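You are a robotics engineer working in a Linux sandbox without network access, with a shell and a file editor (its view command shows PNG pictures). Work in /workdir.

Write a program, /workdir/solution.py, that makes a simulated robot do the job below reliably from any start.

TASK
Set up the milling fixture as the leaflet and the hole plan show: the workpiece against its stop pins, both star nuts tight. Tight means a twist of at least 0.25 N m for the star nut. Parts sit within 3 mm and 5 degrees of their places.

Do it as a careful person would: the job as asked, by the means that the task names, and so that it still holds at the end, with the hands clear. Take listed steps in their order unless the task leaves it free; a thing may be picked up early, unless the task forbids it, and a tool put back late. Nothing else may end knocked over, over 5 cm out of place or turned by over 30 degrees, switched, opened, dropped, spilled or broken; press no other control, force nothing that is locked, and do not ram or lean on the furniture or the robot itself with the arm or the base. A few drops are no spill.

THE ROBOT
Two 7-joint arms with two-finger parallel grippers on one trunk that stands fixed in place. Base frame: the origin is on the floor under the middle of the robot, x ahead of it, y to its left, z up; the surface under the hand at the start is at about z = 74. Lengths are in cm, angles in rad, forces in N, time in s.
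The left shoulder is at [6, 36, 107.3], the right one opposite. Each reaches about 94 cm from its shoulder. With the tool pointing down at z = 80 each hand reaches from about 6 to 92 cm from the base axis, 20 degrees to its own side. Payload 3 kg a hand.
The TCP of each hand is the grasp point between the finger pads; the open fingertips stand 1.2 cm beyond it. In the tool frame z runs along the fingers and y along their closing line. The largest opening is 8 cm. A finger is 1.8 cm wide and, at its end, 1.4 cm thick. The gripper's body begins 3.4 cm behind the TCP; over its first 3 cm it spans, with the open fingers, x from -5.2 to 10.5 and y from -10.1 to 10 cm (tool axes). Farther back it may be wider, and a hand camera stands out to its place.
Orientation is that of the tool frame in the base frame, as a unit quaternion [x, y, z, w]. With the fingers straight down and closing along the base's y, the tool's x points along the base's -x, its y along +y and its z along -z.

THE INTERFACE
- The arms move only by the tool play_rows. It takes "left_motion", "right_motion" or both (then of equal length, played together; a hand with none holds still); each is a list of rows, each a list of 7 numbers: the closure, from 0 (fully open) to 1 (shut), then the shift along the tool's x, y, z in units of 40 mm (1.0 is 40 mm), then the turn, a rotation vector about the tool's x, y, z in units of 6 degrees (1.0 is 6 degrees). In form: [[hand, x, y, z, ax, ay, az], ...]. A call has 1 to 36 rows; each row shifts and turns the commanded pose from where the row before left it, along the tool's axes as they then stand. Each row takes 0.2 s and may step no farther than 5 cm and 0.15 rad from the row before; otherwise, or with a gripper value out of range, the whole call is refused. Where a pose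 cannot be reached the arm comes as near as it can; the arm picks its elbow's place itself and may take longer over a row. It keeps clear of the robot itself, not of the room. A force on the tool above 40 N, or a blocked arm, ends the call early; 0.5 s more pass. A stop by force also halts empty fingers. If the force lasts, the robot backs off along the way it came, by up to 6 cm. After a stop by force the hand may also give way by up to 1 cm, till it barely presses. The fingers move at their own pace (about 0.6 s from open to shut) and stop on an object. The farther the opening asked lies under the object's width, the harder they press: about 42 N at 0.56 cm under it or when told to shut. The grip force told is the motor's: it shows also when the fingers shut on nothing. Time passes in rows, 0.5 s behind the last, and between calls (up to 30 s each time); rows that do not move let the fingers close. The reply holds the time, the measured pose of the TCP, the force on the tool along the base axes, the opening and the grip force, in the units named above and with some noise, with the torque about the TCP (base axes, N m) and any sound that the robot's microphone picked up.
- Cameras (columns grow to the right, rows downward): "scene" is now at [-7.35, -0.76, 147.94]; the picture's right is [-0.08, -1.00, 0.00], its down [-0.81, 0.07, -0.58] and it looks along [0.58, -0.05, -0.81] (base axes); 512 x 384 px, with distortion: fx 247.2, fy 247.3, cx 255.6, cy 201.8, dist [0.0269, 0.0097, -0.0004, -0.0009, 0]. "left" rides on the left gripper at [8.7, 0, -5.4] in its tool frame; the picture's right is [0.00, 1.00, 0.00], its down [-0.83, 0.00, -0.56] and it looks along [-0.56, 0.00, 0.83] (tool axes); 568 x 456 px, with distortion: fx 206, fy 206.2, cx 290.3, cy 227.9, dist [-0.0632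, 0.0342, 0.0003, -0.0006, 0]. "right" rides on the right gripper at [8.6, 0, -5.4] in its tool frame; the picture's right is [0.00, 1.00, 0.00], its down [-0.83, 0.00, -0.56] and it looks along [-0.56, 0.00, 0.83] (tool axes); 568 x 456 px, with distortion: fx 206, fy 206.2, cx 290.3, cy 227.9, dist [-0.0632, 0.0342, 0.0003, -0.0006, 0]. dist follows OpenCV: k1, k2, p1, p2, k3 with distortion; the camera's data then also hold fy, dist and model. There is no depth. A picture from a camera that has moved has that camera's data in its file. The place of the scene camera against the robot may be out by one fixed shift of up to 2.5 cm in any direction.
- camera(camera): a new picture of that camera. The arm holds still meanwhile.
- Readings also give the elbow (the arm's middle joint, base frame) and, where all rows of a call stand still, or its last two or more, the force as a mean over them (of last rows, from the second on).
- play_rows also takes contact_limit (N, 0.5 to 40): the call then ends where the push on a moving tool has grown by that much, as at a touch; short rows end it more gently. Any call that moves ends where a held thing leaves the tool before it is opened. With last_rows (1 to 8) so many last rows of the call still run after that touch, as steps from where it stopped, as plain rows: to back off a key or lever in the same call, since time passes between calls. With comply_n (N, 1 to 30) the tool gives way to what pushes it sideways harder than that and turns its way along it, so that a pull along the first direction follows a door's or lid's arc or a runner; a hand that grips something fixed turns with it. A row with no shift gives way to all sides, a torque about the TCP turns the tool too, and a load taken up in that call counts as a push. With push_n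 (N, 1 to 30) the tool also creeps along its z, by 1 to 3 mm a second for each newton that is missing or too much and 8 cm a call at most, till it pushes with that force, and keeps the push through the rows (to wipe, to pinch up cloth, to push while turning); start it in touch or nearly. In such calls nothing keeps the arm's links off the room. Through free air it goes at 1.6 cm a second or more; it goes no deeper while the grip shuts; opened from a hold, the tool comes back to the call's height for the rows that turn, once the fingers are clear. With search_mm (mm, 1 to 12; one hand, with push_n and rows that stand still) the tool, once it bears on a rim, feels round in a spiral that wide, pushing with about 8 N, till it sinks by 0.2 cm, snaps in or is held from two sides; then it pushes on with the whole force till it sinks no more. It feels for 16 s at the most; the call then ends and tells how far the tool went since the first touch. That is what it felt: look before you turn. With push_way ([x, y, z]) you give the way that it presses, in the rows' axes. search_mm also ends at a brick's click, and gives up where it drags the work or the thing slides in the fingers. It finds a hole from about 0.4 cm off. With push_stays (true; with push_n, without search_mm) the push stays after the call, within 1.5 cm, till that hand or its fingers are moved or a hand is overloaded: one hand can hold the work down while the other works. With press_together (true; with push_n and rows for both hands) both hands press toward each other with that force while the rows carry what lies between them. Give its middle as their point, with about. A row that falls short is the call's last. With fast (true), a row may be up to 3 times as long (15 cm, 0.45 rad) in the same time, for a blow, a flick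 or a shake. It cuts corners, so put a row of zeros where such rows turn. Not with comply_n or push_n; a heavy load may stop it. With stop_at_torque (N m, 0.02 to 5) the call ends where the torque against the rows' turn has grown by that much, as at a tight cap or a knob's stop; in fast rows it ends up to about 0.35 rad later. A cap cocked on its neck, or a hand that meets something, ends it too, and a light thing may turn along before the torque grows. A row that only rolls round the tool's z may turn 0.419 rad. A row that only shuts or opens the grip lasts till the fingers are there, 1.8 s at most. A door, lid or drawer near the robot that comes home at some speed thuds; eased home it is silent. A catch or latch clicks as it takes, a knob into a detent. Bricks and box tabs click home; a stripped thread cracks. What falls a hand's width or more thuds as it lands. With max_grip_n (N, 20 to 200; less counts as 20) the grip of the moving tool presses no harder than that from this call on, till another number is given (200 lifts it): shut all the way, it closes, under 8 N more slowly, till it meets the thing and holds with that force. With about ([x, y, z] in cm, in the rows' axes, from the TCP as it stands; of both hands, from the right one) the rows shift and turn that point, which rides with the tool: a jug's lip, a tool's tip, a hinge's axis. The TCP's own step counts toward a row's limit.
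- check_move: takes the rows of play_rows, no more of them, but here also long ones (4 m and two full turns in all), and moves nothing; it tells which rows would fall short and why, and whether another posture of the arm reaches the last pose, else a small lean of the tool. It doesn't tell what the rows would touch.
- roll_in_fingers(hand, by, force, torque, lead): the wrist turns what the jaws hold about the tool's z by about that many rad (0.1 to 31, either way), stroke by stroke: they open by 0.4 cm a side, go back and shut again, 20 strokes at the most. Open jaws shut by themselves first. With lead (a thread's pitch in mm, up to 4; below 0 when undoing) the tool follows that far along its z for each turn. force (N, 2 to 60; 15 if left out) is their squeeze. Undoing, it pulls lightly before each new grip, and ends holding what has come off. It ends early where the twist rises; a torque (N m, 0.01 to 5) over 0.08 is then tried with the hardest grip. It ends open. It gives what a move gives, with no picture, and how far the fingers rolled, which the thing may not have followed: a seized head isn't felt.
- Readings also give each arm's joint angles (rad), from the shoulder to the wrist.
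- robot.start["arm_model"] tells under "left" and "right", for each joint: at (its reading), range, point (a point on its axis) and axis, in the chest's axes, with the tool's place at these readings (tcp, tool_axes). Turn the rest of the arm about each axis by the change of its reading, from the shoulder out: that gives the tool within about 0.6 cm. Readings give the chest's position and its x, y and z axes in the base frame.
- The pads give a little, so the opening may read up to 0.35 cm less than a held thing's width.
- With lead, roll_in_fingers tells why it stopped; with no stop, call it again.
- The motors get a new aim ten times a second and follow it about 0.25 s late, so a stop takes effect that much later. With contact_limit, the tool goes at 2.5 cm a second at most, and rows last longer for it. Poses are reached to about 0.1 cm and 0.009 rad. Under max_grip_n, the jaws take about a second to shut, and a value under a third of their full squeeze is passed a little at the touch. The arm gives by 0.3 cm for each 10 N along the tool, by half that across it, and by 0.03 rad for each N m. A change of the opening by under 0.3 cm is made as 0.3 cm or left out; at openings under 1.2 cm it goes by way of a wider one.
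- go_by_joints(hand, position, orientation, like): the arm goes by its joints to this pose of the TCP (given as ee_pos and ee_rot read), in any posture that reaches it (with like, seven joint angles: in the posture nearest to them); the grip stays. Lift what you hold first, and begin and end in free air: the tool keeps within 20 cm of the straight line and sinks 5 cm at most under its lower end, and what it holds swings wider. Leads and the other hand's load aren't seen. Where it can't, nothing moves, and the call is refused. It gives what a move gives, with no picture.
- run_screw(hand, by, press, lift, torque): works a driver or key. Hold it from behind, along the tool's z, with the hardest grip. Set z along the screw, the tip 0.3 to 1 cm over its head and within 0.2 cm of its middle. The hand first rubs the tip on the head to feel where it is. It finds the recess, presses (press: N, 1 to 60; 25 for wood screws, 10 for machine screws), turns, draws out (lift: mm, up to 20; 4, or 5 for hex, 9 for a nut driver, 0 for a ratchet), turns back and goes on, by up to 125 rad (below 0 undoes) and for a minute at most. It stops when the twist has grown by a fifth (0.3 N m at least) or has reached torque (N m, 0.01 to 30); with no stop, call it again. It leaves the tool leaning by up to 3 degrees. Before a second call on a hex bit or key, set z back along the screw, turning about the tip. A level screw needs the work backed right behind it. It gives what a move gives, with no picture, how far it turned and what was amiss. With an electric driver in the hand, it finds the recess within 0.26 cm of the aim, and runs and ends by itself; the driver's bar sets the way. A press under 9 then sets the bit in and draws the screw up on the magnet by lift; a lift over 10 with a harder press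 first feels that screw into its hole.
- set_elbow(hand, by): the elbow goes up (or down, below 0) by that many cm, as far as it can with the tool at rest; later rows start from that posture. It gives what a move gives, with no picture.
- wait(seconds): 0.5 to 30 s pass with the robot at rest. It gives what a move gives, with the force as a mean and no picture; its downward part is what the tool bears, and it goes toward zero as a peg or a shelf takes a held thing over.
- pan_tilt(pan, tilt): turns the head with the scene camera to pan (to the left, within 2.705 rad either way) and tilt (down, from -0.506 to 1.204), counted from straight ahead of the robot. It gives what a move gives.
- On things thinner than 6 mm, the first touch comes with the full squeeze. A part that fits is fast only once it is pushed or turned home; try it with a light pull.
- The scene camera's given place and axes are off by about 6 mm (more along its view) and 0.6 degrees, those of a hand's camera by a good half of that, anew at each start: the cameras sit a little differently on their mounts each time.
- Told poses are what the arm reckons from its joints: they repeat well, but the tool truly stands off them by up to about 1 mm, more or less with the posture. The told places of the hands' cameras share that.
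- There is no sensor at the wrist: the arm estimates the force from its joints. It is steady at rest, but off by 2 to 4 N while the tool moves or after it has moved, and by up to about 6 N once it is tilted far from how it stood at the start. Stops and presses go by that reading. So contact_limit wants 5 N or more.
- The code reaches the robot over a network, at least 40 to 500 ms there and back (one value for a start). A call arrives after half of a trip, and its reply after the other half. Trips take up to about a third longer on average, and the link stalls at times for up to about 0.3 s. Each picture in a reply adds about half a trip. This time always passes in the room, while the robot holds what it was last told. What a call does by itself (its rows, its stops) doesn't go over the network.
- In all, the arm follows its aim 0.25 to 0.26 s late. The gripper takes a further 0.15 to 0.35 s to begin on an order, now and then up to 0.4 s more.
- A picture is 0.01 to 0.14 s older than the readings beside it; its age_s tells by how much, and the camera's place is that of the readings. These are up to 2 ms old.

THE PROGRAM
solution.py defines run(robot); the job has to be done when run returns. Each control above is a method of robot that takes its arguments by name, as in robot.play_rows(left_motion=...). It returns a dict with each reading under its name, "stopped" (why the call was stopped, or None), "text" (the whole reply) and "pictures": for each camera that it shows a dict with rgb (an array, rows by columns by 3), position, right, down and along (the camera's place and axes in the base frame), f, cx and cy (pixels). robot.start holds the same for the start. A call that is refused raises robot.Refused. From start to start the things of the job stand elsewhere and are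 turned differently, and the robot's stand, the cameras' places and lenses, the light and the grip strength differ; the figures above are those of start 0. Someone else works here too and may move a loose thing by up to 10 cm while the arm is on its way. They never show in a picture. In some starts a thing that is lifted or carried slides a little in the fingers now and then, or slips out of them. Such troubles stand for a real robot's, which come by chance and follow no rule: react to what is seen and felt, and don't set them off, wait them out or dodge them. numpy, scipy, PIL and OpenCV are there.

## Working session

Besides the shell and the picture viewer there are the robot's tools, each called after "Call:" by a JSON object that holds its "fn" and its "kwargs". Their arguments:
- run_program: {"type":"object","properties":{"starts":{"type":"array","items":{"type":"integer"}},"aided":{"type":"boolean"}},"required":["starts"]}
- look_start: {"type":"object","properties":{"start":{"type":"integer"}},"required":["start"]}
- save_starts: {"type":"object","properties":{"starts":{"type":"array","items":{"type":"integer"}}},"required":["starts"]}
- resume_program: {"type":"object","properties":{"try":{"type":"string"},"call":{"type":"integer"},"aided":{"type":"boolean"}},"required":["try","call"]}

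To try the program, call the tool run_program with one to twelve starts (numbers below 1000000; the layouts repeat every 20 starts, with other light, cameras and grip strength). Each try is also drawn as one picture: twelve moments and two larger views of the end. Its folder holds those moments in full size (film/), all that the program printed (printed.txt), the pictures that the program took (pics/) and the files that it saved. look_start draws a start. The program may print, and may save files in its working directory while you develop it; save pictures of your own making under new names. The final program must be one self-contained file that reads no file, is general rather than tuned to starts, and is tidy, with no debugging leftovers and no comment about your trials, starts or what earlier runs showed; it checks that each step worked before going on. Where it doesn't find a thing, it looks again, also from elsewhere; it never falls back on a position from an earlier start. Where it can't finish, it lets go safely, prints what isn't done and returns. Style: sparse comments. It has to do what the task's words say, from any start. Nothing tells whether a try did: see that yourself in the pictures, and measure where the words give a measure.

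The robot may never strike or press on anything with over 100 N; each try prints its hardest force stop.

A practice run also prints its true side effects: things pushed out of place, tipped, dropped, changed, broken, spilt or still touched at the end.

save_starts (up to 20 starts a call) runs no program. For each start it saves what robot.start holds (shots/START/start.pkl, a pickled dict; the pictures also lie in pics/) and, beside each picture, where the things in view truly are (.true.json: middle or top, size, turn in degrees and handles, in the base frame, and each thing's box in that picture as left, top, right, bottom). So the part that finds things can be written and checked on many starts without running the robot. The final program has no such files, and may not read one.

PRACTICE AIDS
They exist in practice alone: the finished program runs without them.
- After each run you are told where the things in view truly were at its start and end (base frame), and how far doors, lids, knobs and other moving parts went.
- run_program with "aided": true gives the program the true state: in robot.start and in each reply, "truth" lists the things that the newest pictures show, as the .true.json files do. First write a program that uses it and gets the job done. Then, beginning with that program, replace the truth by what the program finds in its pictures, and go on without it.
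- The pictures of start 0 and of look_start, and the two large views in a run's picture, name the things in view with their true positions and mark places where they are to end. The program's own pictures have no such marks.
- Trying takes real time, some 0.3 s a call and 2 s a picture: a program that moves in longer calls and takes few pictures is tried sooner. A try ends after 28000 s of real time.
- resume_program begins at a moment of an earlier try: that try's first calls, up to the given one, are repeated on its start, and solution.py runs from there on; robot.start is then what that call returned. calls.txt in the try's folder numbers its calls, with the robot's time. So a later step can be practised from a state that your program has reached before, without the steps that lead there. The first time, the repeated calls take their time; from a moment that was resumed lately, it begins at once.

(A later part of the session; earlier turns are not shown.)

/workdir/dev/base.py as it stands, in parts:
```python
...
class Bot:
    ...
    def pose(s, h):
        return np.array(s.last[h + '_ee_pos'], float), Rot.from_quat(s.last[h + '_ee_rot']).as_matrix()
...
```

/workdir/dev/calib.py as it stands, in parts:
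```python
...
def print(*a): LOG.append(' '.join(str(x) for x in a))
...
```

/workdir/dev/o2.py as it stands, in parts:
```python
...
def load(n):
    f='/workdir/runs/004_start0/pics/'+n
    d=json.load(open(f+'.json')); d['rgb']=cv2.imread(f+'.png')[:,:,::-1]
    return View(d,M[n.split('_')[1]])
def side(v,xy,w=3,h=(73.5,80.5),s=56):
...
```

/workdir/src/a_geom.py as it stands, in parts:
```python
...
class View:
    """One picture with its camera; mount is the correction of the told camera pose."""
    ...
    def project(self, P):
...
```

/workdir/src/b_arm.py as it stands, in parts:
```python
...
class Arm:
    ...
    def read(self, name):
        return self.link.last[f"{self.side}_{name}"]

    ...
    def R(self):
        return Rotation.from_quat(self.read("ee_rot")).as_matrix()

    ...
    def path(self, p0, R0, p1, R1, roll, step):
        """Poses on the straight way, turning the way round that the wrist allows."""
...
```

```bash
cd /workdir; cat dev/calib.py; cat dev/e4.py; cat dev/e6.py; cat dev/show.py; ls runs; ls runs/008_start0
```

```text
def calib(V):
    obs=[]
    c,yaw,n=find_grid(V[0],76.2)
    for v in V:
        g=find_grid(v,76.2)
        if g is None: obs.append(np.full((45,2),np.nan)); continue
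        m=g[0].copy(); m[:2]=c[:2]+wrap(m[:2]-c[:2],3.0)
        y=yaw+wrap(g[1]-yaw,math.pi/2)
        obs.append(hole_centres(v,m,rz(y),0.4))
    def res(x):
        out=[]
        for v,o in zip(V,obs):
            v.set_mount(x[:6]); ok=~np.isnan(o[:,0])
            out.append((v.project(x[6:9]+GRID[ok]@rz(x[9]).T)-o[ok]).ravel())
        return out
    x=np.r_[np.zeros(6),c,yaw]
    for it in range(3):
        x=least_squares(lambda x:np.concatenate(res(x)),x,loss='soft_l1',f_scale=0.5).x
        r=res(x)
        obs=[hole_centres(v,x[6:9],rz(x[9]),0.3) for v in V]
    return x
import builtins
LOG=[]
def print(*a): LOG.append(' '.join(str(x) for x in a))
DATA=[]
def run(robot):
    try: run2(robot)
    finally:
        open('log.txt','w').write('\n'.join(LOG))
        pickle.dump(DATA, open('data.pkl', 'wb'))
import builtins
LOG=[]
def print(*a): LOG.append(' '.join(str(x) for x in a))
def run(robot):
    try: run2(robot)
    finally: open('log.txt','w').write('\n'.join(LOG))
def run2(robot):
    b = Bot(robot)
    data = []
    def shot(h, tag):
        b.last = robot.wait(seconds=0.5)
        print('   settled', b.last[h + '_ee_pos'], b.last[h + '_ee_rot'], b.last[h+'_wrist_force'])
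        r = robot.camera(camera=h)
        data.append(dict(tag=tag, hand=h, pic=r['pictures'][h], truth=r.get('truth'), read={k: v for k, v in b.last.items() if k.startswith(h)}))
    c = find_grid(View(robot.start['pictures']['scene']), 76)[0]
    park = {'left': [40, 42, 100], 'right': [40, -50, 100]}
    b.move('left', park['left'], DOWN)
    for h, s in (('right', 1), ('left', -1)):
        az = math.atan2(c[1] + 36 * s, c[0] - 6)
        for yaw, lean in ((0, 0.6), (az - 1.4 * s, 0.3), (az, 0.0), (az + 1.4 * s, 0.3), (az + 0.7 * s, 0.75), (0, 0.2)):
            R = tool_frame(yaw, lean)
            look = R @ np.array([-math.sin(0.40), 0, math.cos(0.40)])
            p = c - look * 23 - R @ np.array([8.65, 0, -5.4])
            b.move(h, p, R); shot(h, 'cal')
        R = tool_frame(0, 0.3)
        for dx, dy in ((-10, 2), (8, 12), (-10, 26), (8, 40), (-10, 46)):
            b.move(h, [c[0] + dx + 2, c[1] - s * dy, 96], R); shot(h, 'survey')
        if h == 'right':
            for i in range(3):
                b.play(h, [[0, 0, 0, 0, 0, 0, 0]]); print('zero', b.last['right_ee_pos'], b.last['right_ee_rot'])
        b.move(h, park[h], DOWN)
    r = robot.camera(camera='scene')
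    data.append(dict(tag='scene', hand='scene', pic=r['pictures']['scene'], truth=r.get('truth')))
    pickle.dump(data, open('data.pkl', 'wb'))
import pickle
def run2(robot):
    link = Link(robot); A = {s: Arm(link, s) for s in ('left', 'right')}
    def shot(a, tag):
        r = robot.camera(camera=a.side); h = a.side
        DATA.append(dict(tag=tag, hand=h, mount=a.mount, pic=r['pictures'][h], truth=r.get('truth'), read={k: v for k, v in link.last.items() if k.startswith(h)}))
        return r
    def tell(a, tag):
        L = link.last; h = a.side
        print(tag, L['time'], L[h + '_ee_pos'], L[h + '_wrist_force'], L[h + '_torque'], L[h + '_width'], L[h + '_grip_force'], (L['stopped'] or '')[:90], [k[:60] + ':' + str(v)[:150] for k, v in L.items() if k not in robot.start and 'joints allow' not in k and 'mean' not in k])
    def near(r, H, d=2):
        print('   ', [(t['name'], t['centre'], t['yaw'], t['tilt']) for t in r['truth'] if np.linalg.norm(np.array(t['centre'][:2]) - H[:2]) < d])
    X = {'right': np.array([0.421, 0.06, -0.37, -0.003, 0.002, -0.004, 50.605, -0.004, 76.15, -1.571]), 'left': np.array([0.274, 0.036, -0.321, -0.001, -0.001, -0.008, 50.471, -0.08, 76.204, -1.572])}
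    for h in A: A[h].mount = X[h][:6]
    park = {'left': [40, 42, 100], 'right': [40, -50, 100]}
    def hole(a, name):
        h = a.side
        return X[h][6:9] + rz(X[h][9]) @ GRID['ABCDE'.index(name[0]) * 9 + int(name[1]) - 1]
    def pick(a, kind, O, yaw, lean, z, dia, along=0):
        R = tool_frame(yaw, lean); P = np.array([O[0], O[1], 74 + z + 1.2]) + rz(yaw) @ [along, 0, 0]
        a.closure = 0
        a.move((P + rz(yaw) @ [7, 0, 0] + [0, 0, 12], R)); shot(a, kind + ' top')
        a.move((P + [0, 0, 6], R)); shot(a, kind + ' pre')
        a.closure = max(0, 1 - (dia + 1.4) / 8)
        a.move((P + [0, 0, 3], R)); a.trim(P + [0, 0, 3])
        a.feel([0, 0, -3], step=0.5); tell(a, kind + ' around'); shot(a, kind + ' around')
        a.open_to(0); tell(a, 'shut'); shot(a, kind + ' shut')
        tip = a.R.T @ (np.array([O[0], O[1], 74]) - a.p); tip[1] = 0
        a.move((np.array([*P[:2], 89]), R)); shot(a, kind + ' lifted')
        return tip
    def place(a, kind, tip, H, yaw, lean, depth, dia, keep=False):
        R = tool_frame(yaw, lean); T = H - R @ tip
        a.move(([T[0], T[1], 89], R)); shot(a, kind + ' over')
        a.move((T + [0, 0, 0.6], R)); a.trim(T + [0, 0, 0.6]); shot(a, kind + ' near')
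        a.feel([0, 0, -0.6 - depth - 0.5]); tell(a, kind + ' down'); print('  depth', T[2] - a.p[2], 'of', depth); shot(a, kind + ' down')
        if keep: return
        a.open_to(dia + 1.2)
        a.shift([0, 0, 7]); a.open_to(8); near(shot(a, kind + ' after'), H)
    L, Rr = A['left'], A['right']
    Rr.move((park['right'], DOWN))
    def pin(a, kind, xy, yaw, tipz, dia, name, yaw2, lean):
        place(a, kind, pick(a, kind, xy, yaw, lean, 1.45 + tipz, dia), hole(a, name), yaw2, lean, 1.45, dia)
    pin(L, 'pad', (40.3, 33.2), -0.0, 0.9, 1.8, 'C3', -1.57, 0) if False else None
    pin(L, 'pad', (32.6, 8.0), 0, 0.2, 1.8, 'C3', -1.57, 0)
    pin(L, 'pad', (53.0, 47.6), 0, 0.35, 1.8, 'C7', 0.9, 0.25)
    pin(L, 'stop', (40.3, 37.5), -1.57, 0.9, 2.1, 'B2', -2.6, 0)
    pin(L, 'pad', (40.3, 33.2), 0, 0.2, 1.8, 'B5', -0.8, 0)
    pin(L, 'stop', (38.5, 21.7), 0, 0.8, 2.1, 'D3', 0, 0)
    pin(L, 'stop', (58.7, 35.9), 0, 0.8, 2.1, 'D7', 0, 0)
    L.move((park['left'], DOWN))
    a = Rr
    tip = pick(a, 'work', (36.4, -39.8), math.radians(33), 0, 1.5, 5.6)
    W = X['right'][6:9] + rz(X['right'][9]) @ [-0.05 + 0.3, -0.85 - 0.3, 1.22]
    place(a, 'work', tip, W, math.pi / 2, 0, 0, 5.6, keep=True)
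    a.shift([0, 0, 0.1]); tell(a, 'up')
    a.feel([0.7, 0, 0], step=0.1); tell(a, 'back'); near(shot(a, 'work back'), W)
    a.feel([0, 0.7, 0], step=0.1); tell(a, 'left'); near(shot(a, 'work left'), W)
    a.open_to(8); a.shift([0, 0, 8]); near(shot(a, 'work after'), W, 12)
    a.move((park['right'], DOWN))
    pin(L, 'heel', (38.1, 44.0), 0, 1.3, 2.2, 'C1', -1.57, 0)
    pin(L, 'heel', (60.2, 20.9), 0, 1.3, 2.2, 'C9', -1.57, 0)
    L.move((park['left'], DOWN))
    for xy, yw, name, yaw2 in (((35.0, -17.5), 71, 'C8', 90), ((50.1, -56.9), 147, 'C2', 90)):
        yaw = math.radians(yw); nose = -1 if name == 'C2' else 1
        O = np.array([*xy, 0]) + rz(yaw) @ [0.3 * nose, 0, 0]
        tip = pick(a, 'clamp', O, yaw, 0, 0.15, 2.8)
        place(a, 'clamp', tip, hole(a, name) + [0, 0, 6.0], math.radians(yaw2), 0, 2.95, 2.8)
    for xy, name in (((41.2, -25.0), 'C8'), ((58.1, -24.4), 'C2')):
        tip = pick(a, 'washer', xy, 0.9, 0, 0.12, 2.6)
        place(a, 'washer', tip, hole(a, name) + [0, 0, 6.0], 0.5, 0, 1.75, 2.6)
    tip = pick(a, 'nut', (55.4, -30.8), math.radians(161 - 120), 0, 0.7, 3.6)
    place(a, 'nut', tip, hole(a, 'C8') + [0, 0, 6.0], 0.5, 0, 0.3, 3.6, keep=True)
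import pickle,sys,cv2,numpy as np
D=pickle.load(open(sys.argv[1],'rb'))
if len(sys.argv)==2: print([(i,d['tag'],d.get('read',{}).get(d['hand']+'_width')) for i,d in enumerate(D)]); sys.exit()
ims=[]
for i in map(int,sys.argv[2].split(',')):
    d=D[i]; im=d['pic']['rgb'][::-1,::-1,::-1][60:330,128:428]
    im=cv2.resize(im,None,fx=1.3,fy=1.3,interpolation=cv2.INTER_CUBIC)
    cv2.putText(im,f"{i} {d['tag']} w{d['read'][d['hand']+'_width']}",(3,14),0,0.5,(0,255,255)); ims.append(im)
while len(ims)%4: ims.append(ims[0]*0)
cv2.imwrite('/workdir/v/a.png',np.vstack([np.hstack(ims[j:j+4]) for j in range(0,len(ims),4)]))
002_start8
003_start0
004_start0
005_start0
006_start1
006_start3
006_start8
007_start0
008_start0
009_start0
calls.txt
data.pkl
film
film.png
log.txt
pics
printed.txt
solution.py
```

View /workdir/start0/pics/000_scene.png

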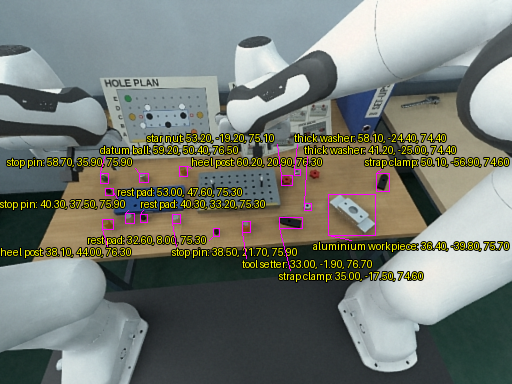

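```bash
cd /workdir; python3 - <<'E'
import pickle,cv2,numpy as np
D=pickle.load(open('runs/006_start1/data.pkl','rb'))
print([(i,d['tag'],d['hand']) for i,d in enumerate(D)])
ims=[D[i]['pic']['rgb'][::-1,::-1,::-1] for i in (6,7,8,9,10,17,18,19,20)]
cv2.imwrite('v/a.png',np.vstack([np.hstack(ims[j:j+3]) for j in (0,3,6)]))
for t in D[8]['truth']: print(t)
E
ls shots/1 shots/1/pics; cat shots/1/pics/*scene*.true.json | head -c 1500
```

```text
[(0, 'cal', 'right'), (1, 'cal', 'right'), (2, 'cal', 'right'), (3, 'cal', 'right'), (4, 'cal', 'right'), (5, 'cal', 'right'), (6, 'survey', 'right'), (7, 'survey', 'right'), (8, 'survey', 'right'), (9, 'survey', 'right'), (10, 'survey', 'right'), (11, 'cal', 'left'), (12, 'cal', 'left'), (13, 'cal', 'left'), (14, 'cal', 'left'), (15, 'cal', 'left'), (16, 'cal', 'left'), (17, 'survey', 'left'), (18, 'survey', 'left'), (19, 'survey', 'left'), (20, 'survey', 'left'), (21, 'survey', 'left'), (22, 'scene', 'scene')]
{'name': 'rest pad', 'centre': [30.8, 24.7, 75.3], 'size': [1.8, 1.8, 2.7], 'yaw': -5.0, 'tilt': 0, 'foot_top_z': [74.0, 76.7]}
{'name': 'rest pad', 'centre': [30.4, -7.7, 75.3], 'size': [1.8, 1.8, 2.7], 'yaw': 69.0, 'tilt': 0, 'foot_top_z': [74.0, 76.7]}
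{'name': 'rest pad', 'centre': [32.4, 17.2, 75.3], 'size': [1.8, 1.8, 2.7], 'yaw': 108.0, 'tilt': 0, 'foot_top_z': [74.0, 76.7]}
{'name': 'stop pin', 'centre': [40.7, 36.3, 75.9], 'size': [2.1, 2.1, 3.9], 'yaw': -9.0, 'tilt': 0, 'foot_top_z': [74.0, 77.9]}
{'name': 'stop pin', 'centre': [37.6, 15.1, 76.4], 'size': [2.1, 2.1, 3.9], 'yaw': 54.0, 'tilt': 7, 'foot_top_z': [74.3, 78.5]}
{'name': 'stop pin', 'centre': [46.3, 17.0, 76.4], 'size': [2.1, 2.1, 3.9], 'yaw': -90.0, 'tilt': 0, 'foot_top_z': [74.5, 78.4]}
{'name': 'heel post', 'centre': [50.1, 34.4, 76.3], 'size': [2.2, 2.2, 4.5], 'yaw': -121.0, 'tilt': 0, 'foot_top_z': [74.0, 78.5]}
{'name': 'heel post', 'centre': [35.3, 10.5, 76.3], 'size': [2.2, 2.2, 4.5], 'yaw': 98.0, 'tilt': 0, 'foot_top_z': [74.0, 78.5]}
{'name': 'datum ball', 'centre': [25.8, -0.9, 76.5], 'size': [2.0, 2.0, 5.0], 'yaw': -175.0, 'tilt': 0, 'foot_top_z': [74.0, 78.9]}
{'name': 'tool setter', 'centre': [52.2, 14.9, 76.7], 'size': [2.7, 2.7, 5.4], 'yaw': -152.0, 'tilt': 0, 'foot_top_z': [74.0, 79.4]}
{'name': 'aluminium workpiece', 'centre': [35.3, -38.1, 75.7], 'size': [15.8, 5.6, 3.4], 'yaw': -179.0, 'tilt': 0, 'foot_top_z': [74.0, 77.4]}
{'name': 'strap clamp', 'centre': [27.1, -22.6, 74.6], 'size': [7.8, 2.8, 1.2], 'yaw': 27.0, 'tilt': 0, 'foot_top_z': [74.0, 75.2]}
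{'name': 'thick washer', 'centre': [51.6, -38.3, 74.4], 'size': [2.6, 2.6, 0.8], 'yaw': 69.0, 'tilt': 0, 'foot_top_z': [74.0, 74.8]}
{'name': 'strap clamp', 'centre': [33.3, -58.4, 74.6], 'size': [7.8, 2.8, 1.2], 'yaw': -81.0, 'tilt': 0, 'foot_top_z': [74.0, 75.2]}
{'name': 'thick washer', 'centre': [29.4, -47.4, 74.4], 'size': [2.6, 2.6, 0.8], 'yaw': 104.0, 'tilt': 0, 'foot_top_z': [74.0, 74.8]}
{'name': 'star nut', 'centre': [37.7, -45.9, 75.1], 'size': [4.1, 3.6, 2.2], 'yaw': -8.0, 'tilt': 0, 'foot_top_z': [74.0, 76.2]}
shots/1:
pics
start.pkl

shots/1/pics:
000_left.json
000_left.png
000_left.true.json
000_right.json
000_right.png
000_right.true.json
000_scene.json
000_scene.png
000_scene.true.json
{"time_s": 0.0, "things": [{"name": "rest pad", "centre": [30.8, 24.7, 75.3], "size": [1.8, 1.8, 2.7], "yaw": -5.0, "tilt": 0, "foot_top_z": [74.0, 76.7], "box": [147, 246, 154, 253]}, {"name": "rest pad", "centre": [30.4, -7.7, 75.3], "size": [1.8, 1.8, 2.7], "yaw": 69.0, "tilt": 0, "foot_top_z": [74.0, 76.7], "box": [247, 227, 252, 234]}, {"name": "rest pad", "centre": [32.4, 17.2, 75.3], "size": [1.8, 1.8, 2.7], "yaw": 108.0, "tilt": 0, "foot_top_z": [74.0, 76.7], "box": [171, 237, 178, 244]}, {"name": "stop pin", "centre": [40.7, 36.3, 75.9], "size": [2.1, 2.1, 3.9], "yaw": -9.0, "tilt": 0, "foot_top_z": [74.0, 77.9], "box": [110, 224, 120, 234]}, {"name": "stop pin", "centre": [37.6, 15.1, 76.4], "size": [2.1, 2.1, 3.9], "yaw": 54.0, "tilt": 7, "foot_top_z": [74.3, 78.5], "box": [175, 220, 184, 228]}, {"name": "stop pin", "centre": [46.3, 17.0, 76.4], "size": [2.1, 2.1, 3.9], "yaw": -90.0, "tilt": 0, "foot_top_z": [74.5, 78.4], "box": [169, 200, 177, 208]}, {"name": "heel post", "centre": [50.1, 34.4, 76.3], "size": [2.2, 2.2, 4.5], "yaw": -121.0, "tilt": 0, "foot_top_z":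 [74.0, 78.5], "box": [118, 200, 128, 210]}, {"name": "heel post", "centre": [35.3, 10.5, 76.3], "size": [2.2, 2.2, 4.5], "yaw": 98.0, "tilt": 0, "foot_top_z": [74.0, 78.5], "box": [189, 222, 199, 232]}, {"name": "datum ball", "centre": [25.8, -0.9, 76.5], "size": [2.0, 2.0, 5.0], "yaw": -175.0, "tilt": 0, "foot_top_z": [74.0, 78.9], "box": [228, 241, 235, 251]}, {"name": "tool setter", "centre": [52.2, 
```

View /workdir/v/a.png

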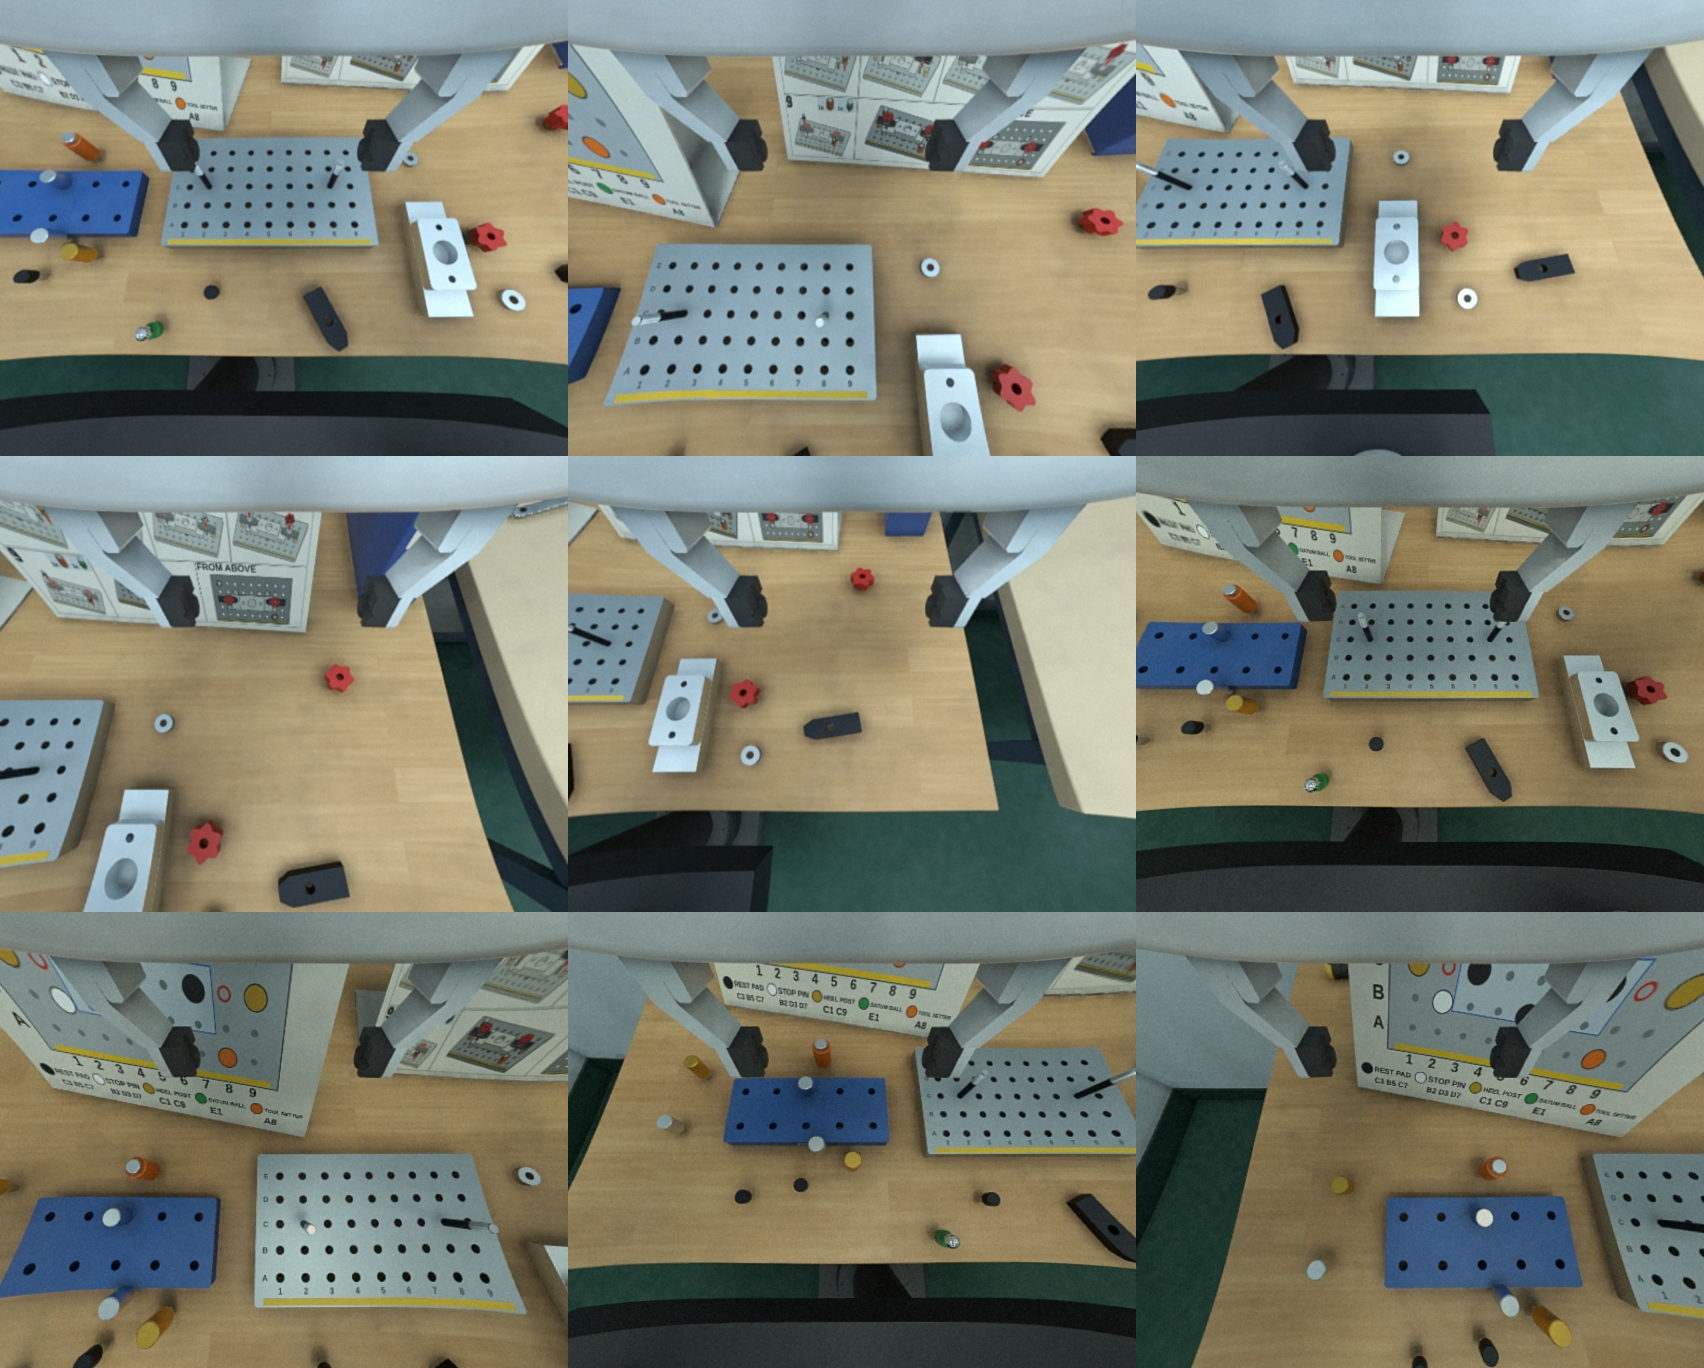

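```bash
cd /workdir; cat > dev/load.py <<'E'
import pickle,sys,os,glob,time
src=''.join(open(f).read() for f in sorted(glob.glob('/workdir/src/*.py')))
exec(compile(src,'src','exec'))
np.set_printoptions(precision=2,suppress=True,linewidth=200)
def mk(d,mount):
    v=View(d['pic'],mount); h=d['hand']; r=d['read']
    v.tool=(np.array(r[h+'_ee_pos'],float),Rotation.from_quat(r[h+'_ee_rot']).as_matrix()); v.width=r[h+'_width']
    v.tag=d['tag']; v.hand=h; v.truth=d.get('truth')
    return v
E
python3 - <<'E'
exec(open('/workdir/dev/load.py').read())
D=pickle.load(open('runs/008_start0/data.pkl','rb'))
print([(i,d['tag']) for i,d in enumerate(D)][:60])
ims=[]
for i in (0,2,12,13,40,55):
    d=D[i]; v=mk(d,d['mount']); im=cv2.resize(v.rgb[200:456,104:474,::-1],None,fx=1.6,fy=1.6,interpolation=cv2.INTER_CUBIC)
    w=v.width/2
    def hull(pts):
        uv=(v.project(v.tool[0]+np.array(pts)@v.tool[1].T)-[104,200]+.5)*1.6-.5
        cv2.polylines(im,[cv2.convexHull((uv*16).astype(np.int32))],True,(0,255,255),1,cv2.LINE_AA,4)
    for s in (1,-1):
        hull([[x*hx,s*(w+y),z] for x in (1,-1) for hx,y,z in ((.9,0,1.2),(.9,1.4,1.2),(.9,0,-.5),(.9,1.6,-.5))])
        hull([[x*hx,s*(w+y),z] for x in (1,-1) for hx,y,z in ((.9,0,-.5),(.9,1.6,-.5),(1.05,2.6,-2.3),(1.05,2.6,-3.4),(1.05,0,-3.4))])
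    hull([[x*hx,y,z] for x in (1,-1) for y in (-10,10) for hx,z in ((1.3,-3.4),(2,-6))])
    ims.append(im)
cv2.imwrite('v/a.png',np.vstack([np.hstack(ims[:3]),np.hstack(ims[3:])]))
E
```

```text
[(0, 'pad top'), (1, 'pad pre'), (2, 'pad around'), (3, 'pad shut'), (4, 'pad lifted'), (5, 'pad over'), (6, 'pad near'), (7, 'pad down'), (8, 'pad after'), (9, 'pad top'), (10, 'pad pre'), (11, 'pad around'), (12, 'pad shut'), (13, 'pad lifted'), (14, 'pad over'), (15, 'pad near'), (16, 'pad down'), (17, 'pad after'), (18, 'stop top'), (19, 'stop pre'), (20, 'stop around'), (21, 'stop shut'), (22, 'stop lifted'), (23, 'stop over'), (24, 'stop near'), (25, 'stop down'), (26, 'stop after'), (27, 'pad top'), (28, 'pad pre'), (29, 'pad around'), (30, 'pad shut'), (31, 'pad lifted'), (32, 'pad over'), (33, 'pad near'), (34, 'pad down'), (35, 'pad after'), (36, 'stop top'), (37, 'stop pre'), (38, 'stop around'), (39, 'stop shut'), (40, 'stop lifted'), (41, 'stop over'), (42, 'stop near'), (43, 'stop down'), (44, 'stop after'), (45, 'stop top'), (46, 'stop pre'), (47, 'stop around'), (48, 'stop shut'), (49, 'stop lifted'), (50, 'stop over'), (51, 'stop near'), (52, 'stop down'), (53, 'stop after'), (54, 'work top'), (55, 'work pre'), (56, 'work around'), (57, 'work shut'), (58, 'work lifted'), (59, 'work over')]
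```

View /workdir/v/a.png

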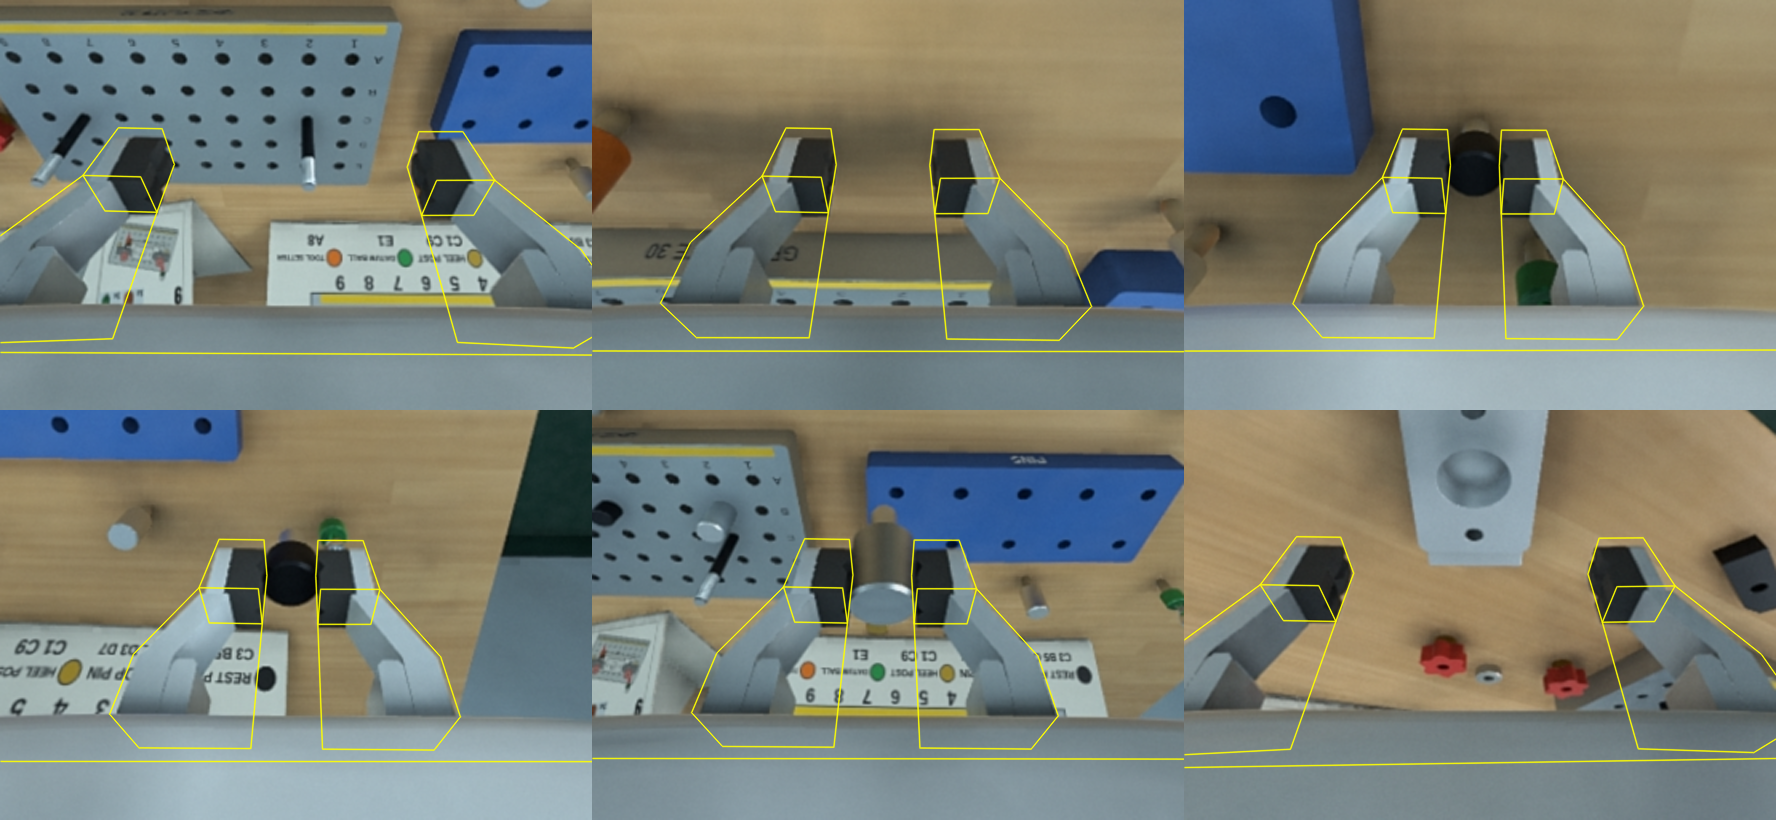

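```bash
cd /workdir; cat > src/a_geom.py <<'E'
import math

import cv2
import numpy as np
from scipy import ndimage
from scipy.optimize import least_squares
from scipy.spatial import cKDTree
from scipy.spatial.transform import Rotation

DOWN = np.diag([-1.0, 1.0, -1.0])
UP = np.array([0.0, 0.0, 1.0])
TIP = 1.2

PITCH = 3.0
HOLE_R = 0.52
PLATE_HALF = np.array([15.0, 9.0])
PLATE_THICK = 2.2
SHANK = 1.45
STUD_TOP = 6.0
GRID = np.array([[(c - 4) * PITCH, (r - 2) * PITCH, 0.0] for r in range(5) for c in range(9)])


def rot(v):
    return cv2.Rodrigues(np.array(v, float))[0]


def rotvec(R):
    return Rotation.from_matrix(R).as_rotvec()


def rz(a):
    return rot([0, 0, a])


def ry(a):
    return rot([0, a, 0])


def norm(v):
    return np.linalg.norm(v, axis=-1)


def unit(v):
    return v / np.maximum(norm(v), 1e-9)[..., None]


def wrap(a, period=2 * math.pi):
    return (a + period / 2) % period - period / 2


def swing(a, b):
    """Rotation vector of the shortest turn from direction a to direction b."""
    axis = np.cross(a, b)
    return unit(axis) * math.atan2(norm(axis), a @ b)


def heading(R):
    return math.atan2(R[1, 0], R[0, 0])


def tool_frame(yaw, lean=0.0):
    """Fingers down; a positive lean lifts the camera's side."""
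    return rz(yaw) @ ry(lean) @ DOWN


def sample(img, uv):
    """Bilinear samples of a picture at points of any shape."""
    flat = np.asarray(uv, np.float32).reshape(-1, 2)
    grid = np.vstack([flat, np.zeros((256 - len(flat) % 256, 2), np.float32)]).reshape(-1, 256, 2)
    out = cv2.remap(img, grid, None, cv2.INTER_LINEAR, borderMode=cv2.BORDER_REPLICATE)
    return out.reshape(-1, *img.shape[2:])[:len(flat)].reshape(uv.shape[:-1] + img.shape[2:])


def lattice(low, high, step, z=0.0):
    x, y = np.meshgrid(np.arange(low[0], high[0], step), np.arange(low[1], high[1], step), indexing="ij")
    return np.stack([x, y, np.full_like(x, z)], -1)


def corners(low, high):
    return np.array([[x, y, z] for x in (low[0], high[0]) for y in (low[1], high[1]) for z in (low[2], high[2])])
E
cat > src/b_view.py <<'E'


# Brightness, red against green and blue against green, as logarithms relative to the table's wood: (low, high).
COLOURS = {
    "wood": ((-0.75, 0.35), (-0.09, 0.13), (-0.17, 0.12)),
    "black": ((-4.0, -0.55), (-0.45, 0.0), (0.1, 0.65)),
    "silver": ((-0.35, 2.0), (-0.42, -0.12), (0.18, 0.55)),
    "gold": ((-0.9, 0.5), (-0.15, 0.2), (-1.2, -0.26)),
    "red": ((-1.5, 0.3), (0.5, 1.6), (0.08, 0.6)),
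    "orange": ((-1.3, 0.3), (0.33, 1.1), (-1.0, -0.02)),
    "green": ((-1.5, 0.3), (-1.8, -0.65), (-0.6, 0.15)),
    "blue": ((-1.5, 0.3), (-1.2, -0.45), (0.62, 1.6)),
}
TONES = np.array([[1 / 3, 1, 0], [1 / 3, -1, -1], [1 / 3, 0, 1]], np.float32)


class View:
    """One picture with its camera; mount is the correction of the told camera pose."""

    def __init__(self, pic, mount=np.zeros(6)):
        self.rgb = np.asarray(pic["rgb"], np.float32) + 8
        self.smooth = cv2.GaussianBlur(self.rgb, (0, 0), 0.6)
        self.tone = np.log(self.smooth) @ TONES
        self.told_p = np.array(pic["position"], float)
        self.told_R = Rotation.from_matrix(np.array([pic["right"], pic["down"], pic["along"]], float).T).as_matrix()
        self.focal = np.array([pic["f"], pic.get("fy", pic["f"])])
        self.centre = np.array([pic["cx"], pic["cy"]])
        self.dist = np.array(pic.get("dist", np.zeros(5)), float)
        self.clear = np.zeros(self.rgb.shape[:2], np.float32)
        self.clear[4:-4, 4:-4] = 1
        self.colour = {}
        self.set_mount(mount)

    def set_mount(self, mount):
        self.p = self.told_p + self.told_R @ mount[:3]
        self.R = self.told_R @ rot(mount[3:6])

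    def project(self, P):
        q = (P - self.p) @ self.R
        z = np.maximum(q[..., 2], 0.3)
        x, y = q[..., 0] / z, q[..., 1] / z
        r = np.minimum(x * x + y * y, 9.0)
        k1, k2, p1, p2, k3 = self.dist
        g = 1 + r * (k1 + r * (k2 + r * k3))
        u = x * g + 2 * p1 * x * y + p2 * (r + 2 * x * x)
        v = y * g + 2 * p2 * x * y + p1 * (r + 2 * y * y)
        return np.stack([u, v], -1) * self.focal + self.centre

    def sees(self, uv):
        return sample(self.clear, uv) > 0.99

    def mask_hand(self, p, R, width):
        """Blanks out the camera's own gripper."""
        w = width / 2
        pad = corners((-0.9, w + 0.1, -0.5), (0.9, w + 1.5, TIP - 0.15))
        finger = np.vstack([corners((-0.9, w + 0.1, -0.5), (0.9, w + 1.6, -0.5)), corners((-1.1, w + 0.3, -3.4), (1.1, w + 2.7, -2.3))])
        for block in (pad, pad * [1, -1, 1], finger, finger * [1, -1, 1]):
            cv2.fillConvexPoly(self.clear, cv2.convexHull(self.project(p + block @ R.T).round().astype(np.int32)), 0)
        self.clear[int(self.project(p + R @ [2.1, 0, -3.2])[1]):] = 0

    def sort_colours(self, wood):
        """How well each pixel matches each colour, from 0 to 1."""
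        tone = self.tone - wood
        for name, ranges in COLOURS.items():
            low, high = np.array(ranges, np.float32).T
            self.colour[name] = np.clip(np.minimum(tone - low, high - tone) * np.float32([4, 10, 10]) + 0.7, 0, 1).min(-1)


def wood_tone(views, z):
    """The commonest warm tone on the table."""
    spots = lattice((25, -60), (80, 55), 1.0, z)
    tones = np.vstack([sample(v.tone, uv)[v.sees(uv)] for v in views for uv in [v.project(spots)]])
    return np.median(tones[tones[:, 1] - tones[:, 2] > 0.2], axis=0).astype(np.float32)


def overhead(views, colour, spots):
    """A colour's share at these points of the room, and the number of views that show each."""
    total, count = np.zeros(spots.shape[:-1]), np.zeros(spots.shape[:-1])
    for view in views:
        uv = view.project(spots)
        seen = view.sees(uv)
        total += sample(view.colour[colour], uv) * seen
        count += seen
    return total / np.maximum(count, 1), count


def find_grid(view, z):
    """Rough middle and turn of the hole grid."""
    spots = lattice((20, -45), (95, 45), 1 / 6, z)
    uv = view.project(spots)
    grey = sample(np.log(view.rgb).mean(-1), uv)
    dark = cv2.morphologyEx(grey, cv2.MORPH_CLOSE, cv2.getStructuringElement(cv2.MORPH_ELLIPSE, (11, 11))) - grey
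    dark = cv2.GaussianBlur(dark, (0, 0), 1.5) * view.sees(uv)
    pts = spots[(dark == ndimage.maximum_filter(dark, 9)) & (dark > 0.2)][:, :2]
    if len(pts) < 20:
        return None
    best = (29, None, None)
    for i, j in cKDTree(pts).query_pairs(1.1 * PITCH):
        d = pts[j] - pts[i]
        q = (pts - pts[i]) @ rz(wrap(math.atan2(d[1], d[0]), math.pi / 2))[:2, :2] / PITCH
        k = np.round(q)
        A = np.c_[k, np.ones(len(k))]
        on = (np.abs(q - k).max(1) < 0.2) & (np.abs(k).max(1) <= 2)
        if norm(d) < 0.9 * PITCH or on.sum() < 12:
            continue
        for _ in range(3):
            M = np.linalg.lstsq(A[on], pts[on], rcond=None)[0]
            on = (norm(A @ M - pts) < 0.45) & (np.abs(k).max(1) <= 8)
        votes = np.zeros((17, 17))
        votes[k[on, 0].astype(int) + 8, k[on, 1].astype(int) + 8] = 1
        for shape, along in (((5, 9), 1), ((9, 5), 0)):
            total = ndimage.uniform_filter(votes, shape, mode="constant") * len(GRID)
            a, b = np.unravel_index(total.argmax(), total.shape)
            if total[a, b] > best[0] + 0.5:
                best = (total[a, b], np.array([a - 8, b - 8, 1]) @ M, math.atan2(M[along, 1], M[along, 0]))
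    if best[1] is None:
        return None
    middle, yaw = np.append(best[1], z), best[2]
    stripe = np.array([[u, -8.35, 0] for u in range(-12, 13, 2)])
    blue = [np.median(sample(view.tone, view.project(middle + stripe @ rz(a).T))[:, 2]) for a in (yaw, yaw + math.pi)]
    return middle, wrap(yaw + math.pi * (blue[1] < blue[0]))


def hole_centres(view, middle, R, reach):
    """Indices and pixels of the holes whose rims are clean circles."""
    a = np.linspace(0, 2 * math.pi, 32, endpoint=False)
    spokes = np.stack([np.cos(a), np.sin(a), 0 * a], -1)
    A = np.c_[spokes[:, :2], np.ones(len(a))]
    grey, centre = view.rgb.mean(-1), GRID.copy()
    for span in (reach, 0.25, 0.2):
        r = np.linspace(max(HOLE_R - span, 0.05), HOLE_R + span, 31)
        uv = view.project(middle + (centre[:, None, None] + spokes[None, :, None] * r[:, None]) @ R.T)
        profile = sample(grey, uv)
        rise = np.maximum(np.diff(profile, axis=-1), 0) ** 2 + 1e-6
        edge = (rise * (r[1:] + r[:-1]) / 2).sum(-1) / rise.sum(-1)
        fit = edge @ np.linalg.pinv(A).T
        centre[:, :2] += fit[:, :2]
    step = np.log(profile[..., -3:].mean(-1) / profile[..., :3].mean(-1))
    good = ((edge - fit @ A.T).std(1) < 0.035) & (step.min(1) > 0.15) & (np.abs(fit[:, 2] - HOLE_R) < 0.1) & view.sees(uv).all((1, 2))
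    return np.flatnonzero(good), view.project(middle + centre[good] @ R.T)


def calibrate(views, middle, yaw):
    """Bundle adjustment on the holes: the camera's mount, and the plate's middle and turn."""
    def misfit(x):
        for view in views:
            view.set_mount(x[:6])
        errors = [(v.project(x[6:9] + GRID[k] @ rz(x[9]).T) - uv).ravel() for v, (k, uv) in zip(views, holes)]
        return np.concatenate(errors + [x[:6] / [2, 2, 2, 0.03, 0.03, 0.03]])

    holes = []
    for view in views:
        own, turn = find_grid(view, middle[2]) or (middle, yaw)
        holes.append(hole_centres(view, middle + wrap(own - middle, PITCH), rz(yaw + wrap(turn - yaw, math.pi / 2)), 0.4))
    x = np.r_[np.zeros(6), middle, yaw]
    for _ in range(3):
        x = least_squares(misfit, x, loss="soft_l1", f_scale=0.5).x
        errors = misfit(x)
        holes = [hole_centres(view, x[6:9], rz(x[9]), 0.3) for view in views]
    if sum(len(k) > 12 for k, _ in holes) < 3 or np.median(np.abs(errors)) > 0.5:
        return None
    return x[:6], x[6:9], x[9]
E
git mv 2>/dev/null; mv src/b_arm.py src/d_arm.py
cat > dev/load.py <<'E'
import pickle,sys,os,glob,time
src=''.join(open(f).read() for f in sorted(glob.glob('/workdir/src/*.py')))
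exec(compile(src,'src','exec'))
np.set_printoptions(precision=2,suppress=True,linewidth=200)
def mk(d,mount,wood=None):
    v=View(d['pic'],mount); h=d['hand']; r=d['read']
    v.tool=(np.array(r[h+'_ee_pos'],float),Rotation.from_quat(r[h+'_ee_rot']).as_matrix()); v.width=r[h+'_width']
    v.mask_hand(*v.tool,v.width)
    if wood is not None: v.sort_colours(wood)
    v.tag=d['tag']; v.hand=h; v.truth=d.get('truth')
    return v
def survey(path):
    D=pickle.load(open(path,'rb')); out=[]; cache=path+'.cal'
    C=pickle.load(open(cache,'rb')) if os.path.exists(cache) else {}
    for h in ('right','left'):
        ds=[d for d in D if d['hand']==h and d['tag'] in('cal','survey')]
        if h not in C:
            V=[mk(d,np.zeros(6)) for d in ds]
            m,c,y=calibrate(V[:8],*find_grid(V[0],76.2)); C[h]=(m,c,y,wood_tone(V,74))
        m,c,y,w=C[h]
        out+=[mk(d,m,w) for d in ds]
    pickle.dump(C,open(cache,'wb'))
    T={}
    for d in D:
        for t in d.get('truth') or []: T[tuple(t['centre'])]=t
    return out,C,list(T.values())
E
python3 - <<'E'
exec(open('/workdir/dev/load.py').read())
ims=[]
for s in (1,3,8):
    t=time.time(); V,C,T=survey(f'runs/006_start{s}/data.pkl'); print(time.time()-t,C)
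    sp=lattice((15,-75),(90,65),0.25,74)
    w,n=overhead(V,'wood',sp); b,_=overhead(V,'blue',lattice((15,-75),(90,65),0.25,76))
    im=np.dstack([w*.8+b,w*.8,w*.8+(n==0)*.5])[::-1,::-1]
    ims.append((im.clip(0,1)*255).astype(np.uint8))
    pal=dict(black=(0,0,0),silver=(255,255,255),gold=(0,200,255),red=(0,0,255),orange=(0,120,255),green=(0,200,0),blue=(255,0,0),wood=(90,120,140))
    row=[]
    for i in (8,19):
        v=V[i]; o=np.full(v.rgb.shape,(128,0,128),np.float32)
        for k,c in pal.items(): a=v.colour[k][...,None]; o=o*(1-a)+a*c
        o*= (0.3+0.7*v.clear[...,None])
        row.append(o[::-1,::-1][40:340,4:564].astype(np.uint8))
    ims[-1]=np.hstack([ims[-1]]+row)
cv2.imwrite('v/a.png',np.vstack(ims))
E
```

```text
4.323417663574219 {'right': (array([-0.01,  0.31,  0.23, -0.  ,  0.01,  0.  ]), array([ 45.51, -15.18,  76.2 ]), np.float64(-1.5725170250475833), array([ 4.96,  0.11, -0.27], dtype=float32)), 'left': (array([-0.04, -0.04, -0.04, -0.  ,  0.  ,  0.  ]), array([ 45.52, -15.05,  76.28]), np.float64(-1.5701978522387992), array([ 4.76,  0.13, -0.35], dtype=float32))}
4.334057331085205 {'right': (array([-0.64,  0.13, -0.68,  0.  , -0.01, -0.01]), array([55.53,  0.04, 76.2 ]), np.float64(-1.5694907518977792), array([ 4.9 ,  0.09, -0.27], dtype=float32)), 'left': (array([ 0.43, -0.12, -0.27, -0.  , -0.  , -0.  ]), array([55.42, -0.08, 76.22]), np.float64(-1.5710616828448134), array([ 4.79,  0.08, -0.26], dtype=float32))}
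3.7805886268615723 {'right': (array([-0.16,  0.4 ,  0.1 , -0.  , -0.  ,  0.  ]), array([45.46,  0.17, 76.21]), np.float64(-1.5707687852590289), array([ 4.95,  0.09, -0.27], dtype=float32)), 'left': (array([ 0.11,  0.4 ,  0.01, -0.  ,  0.  ,  0.  ]), array([45.49, -0.02, 76.29]), np.float64(-1.5707729277795497), array([ 4.99,  0.07, -0.24], dtype=float32))}
```

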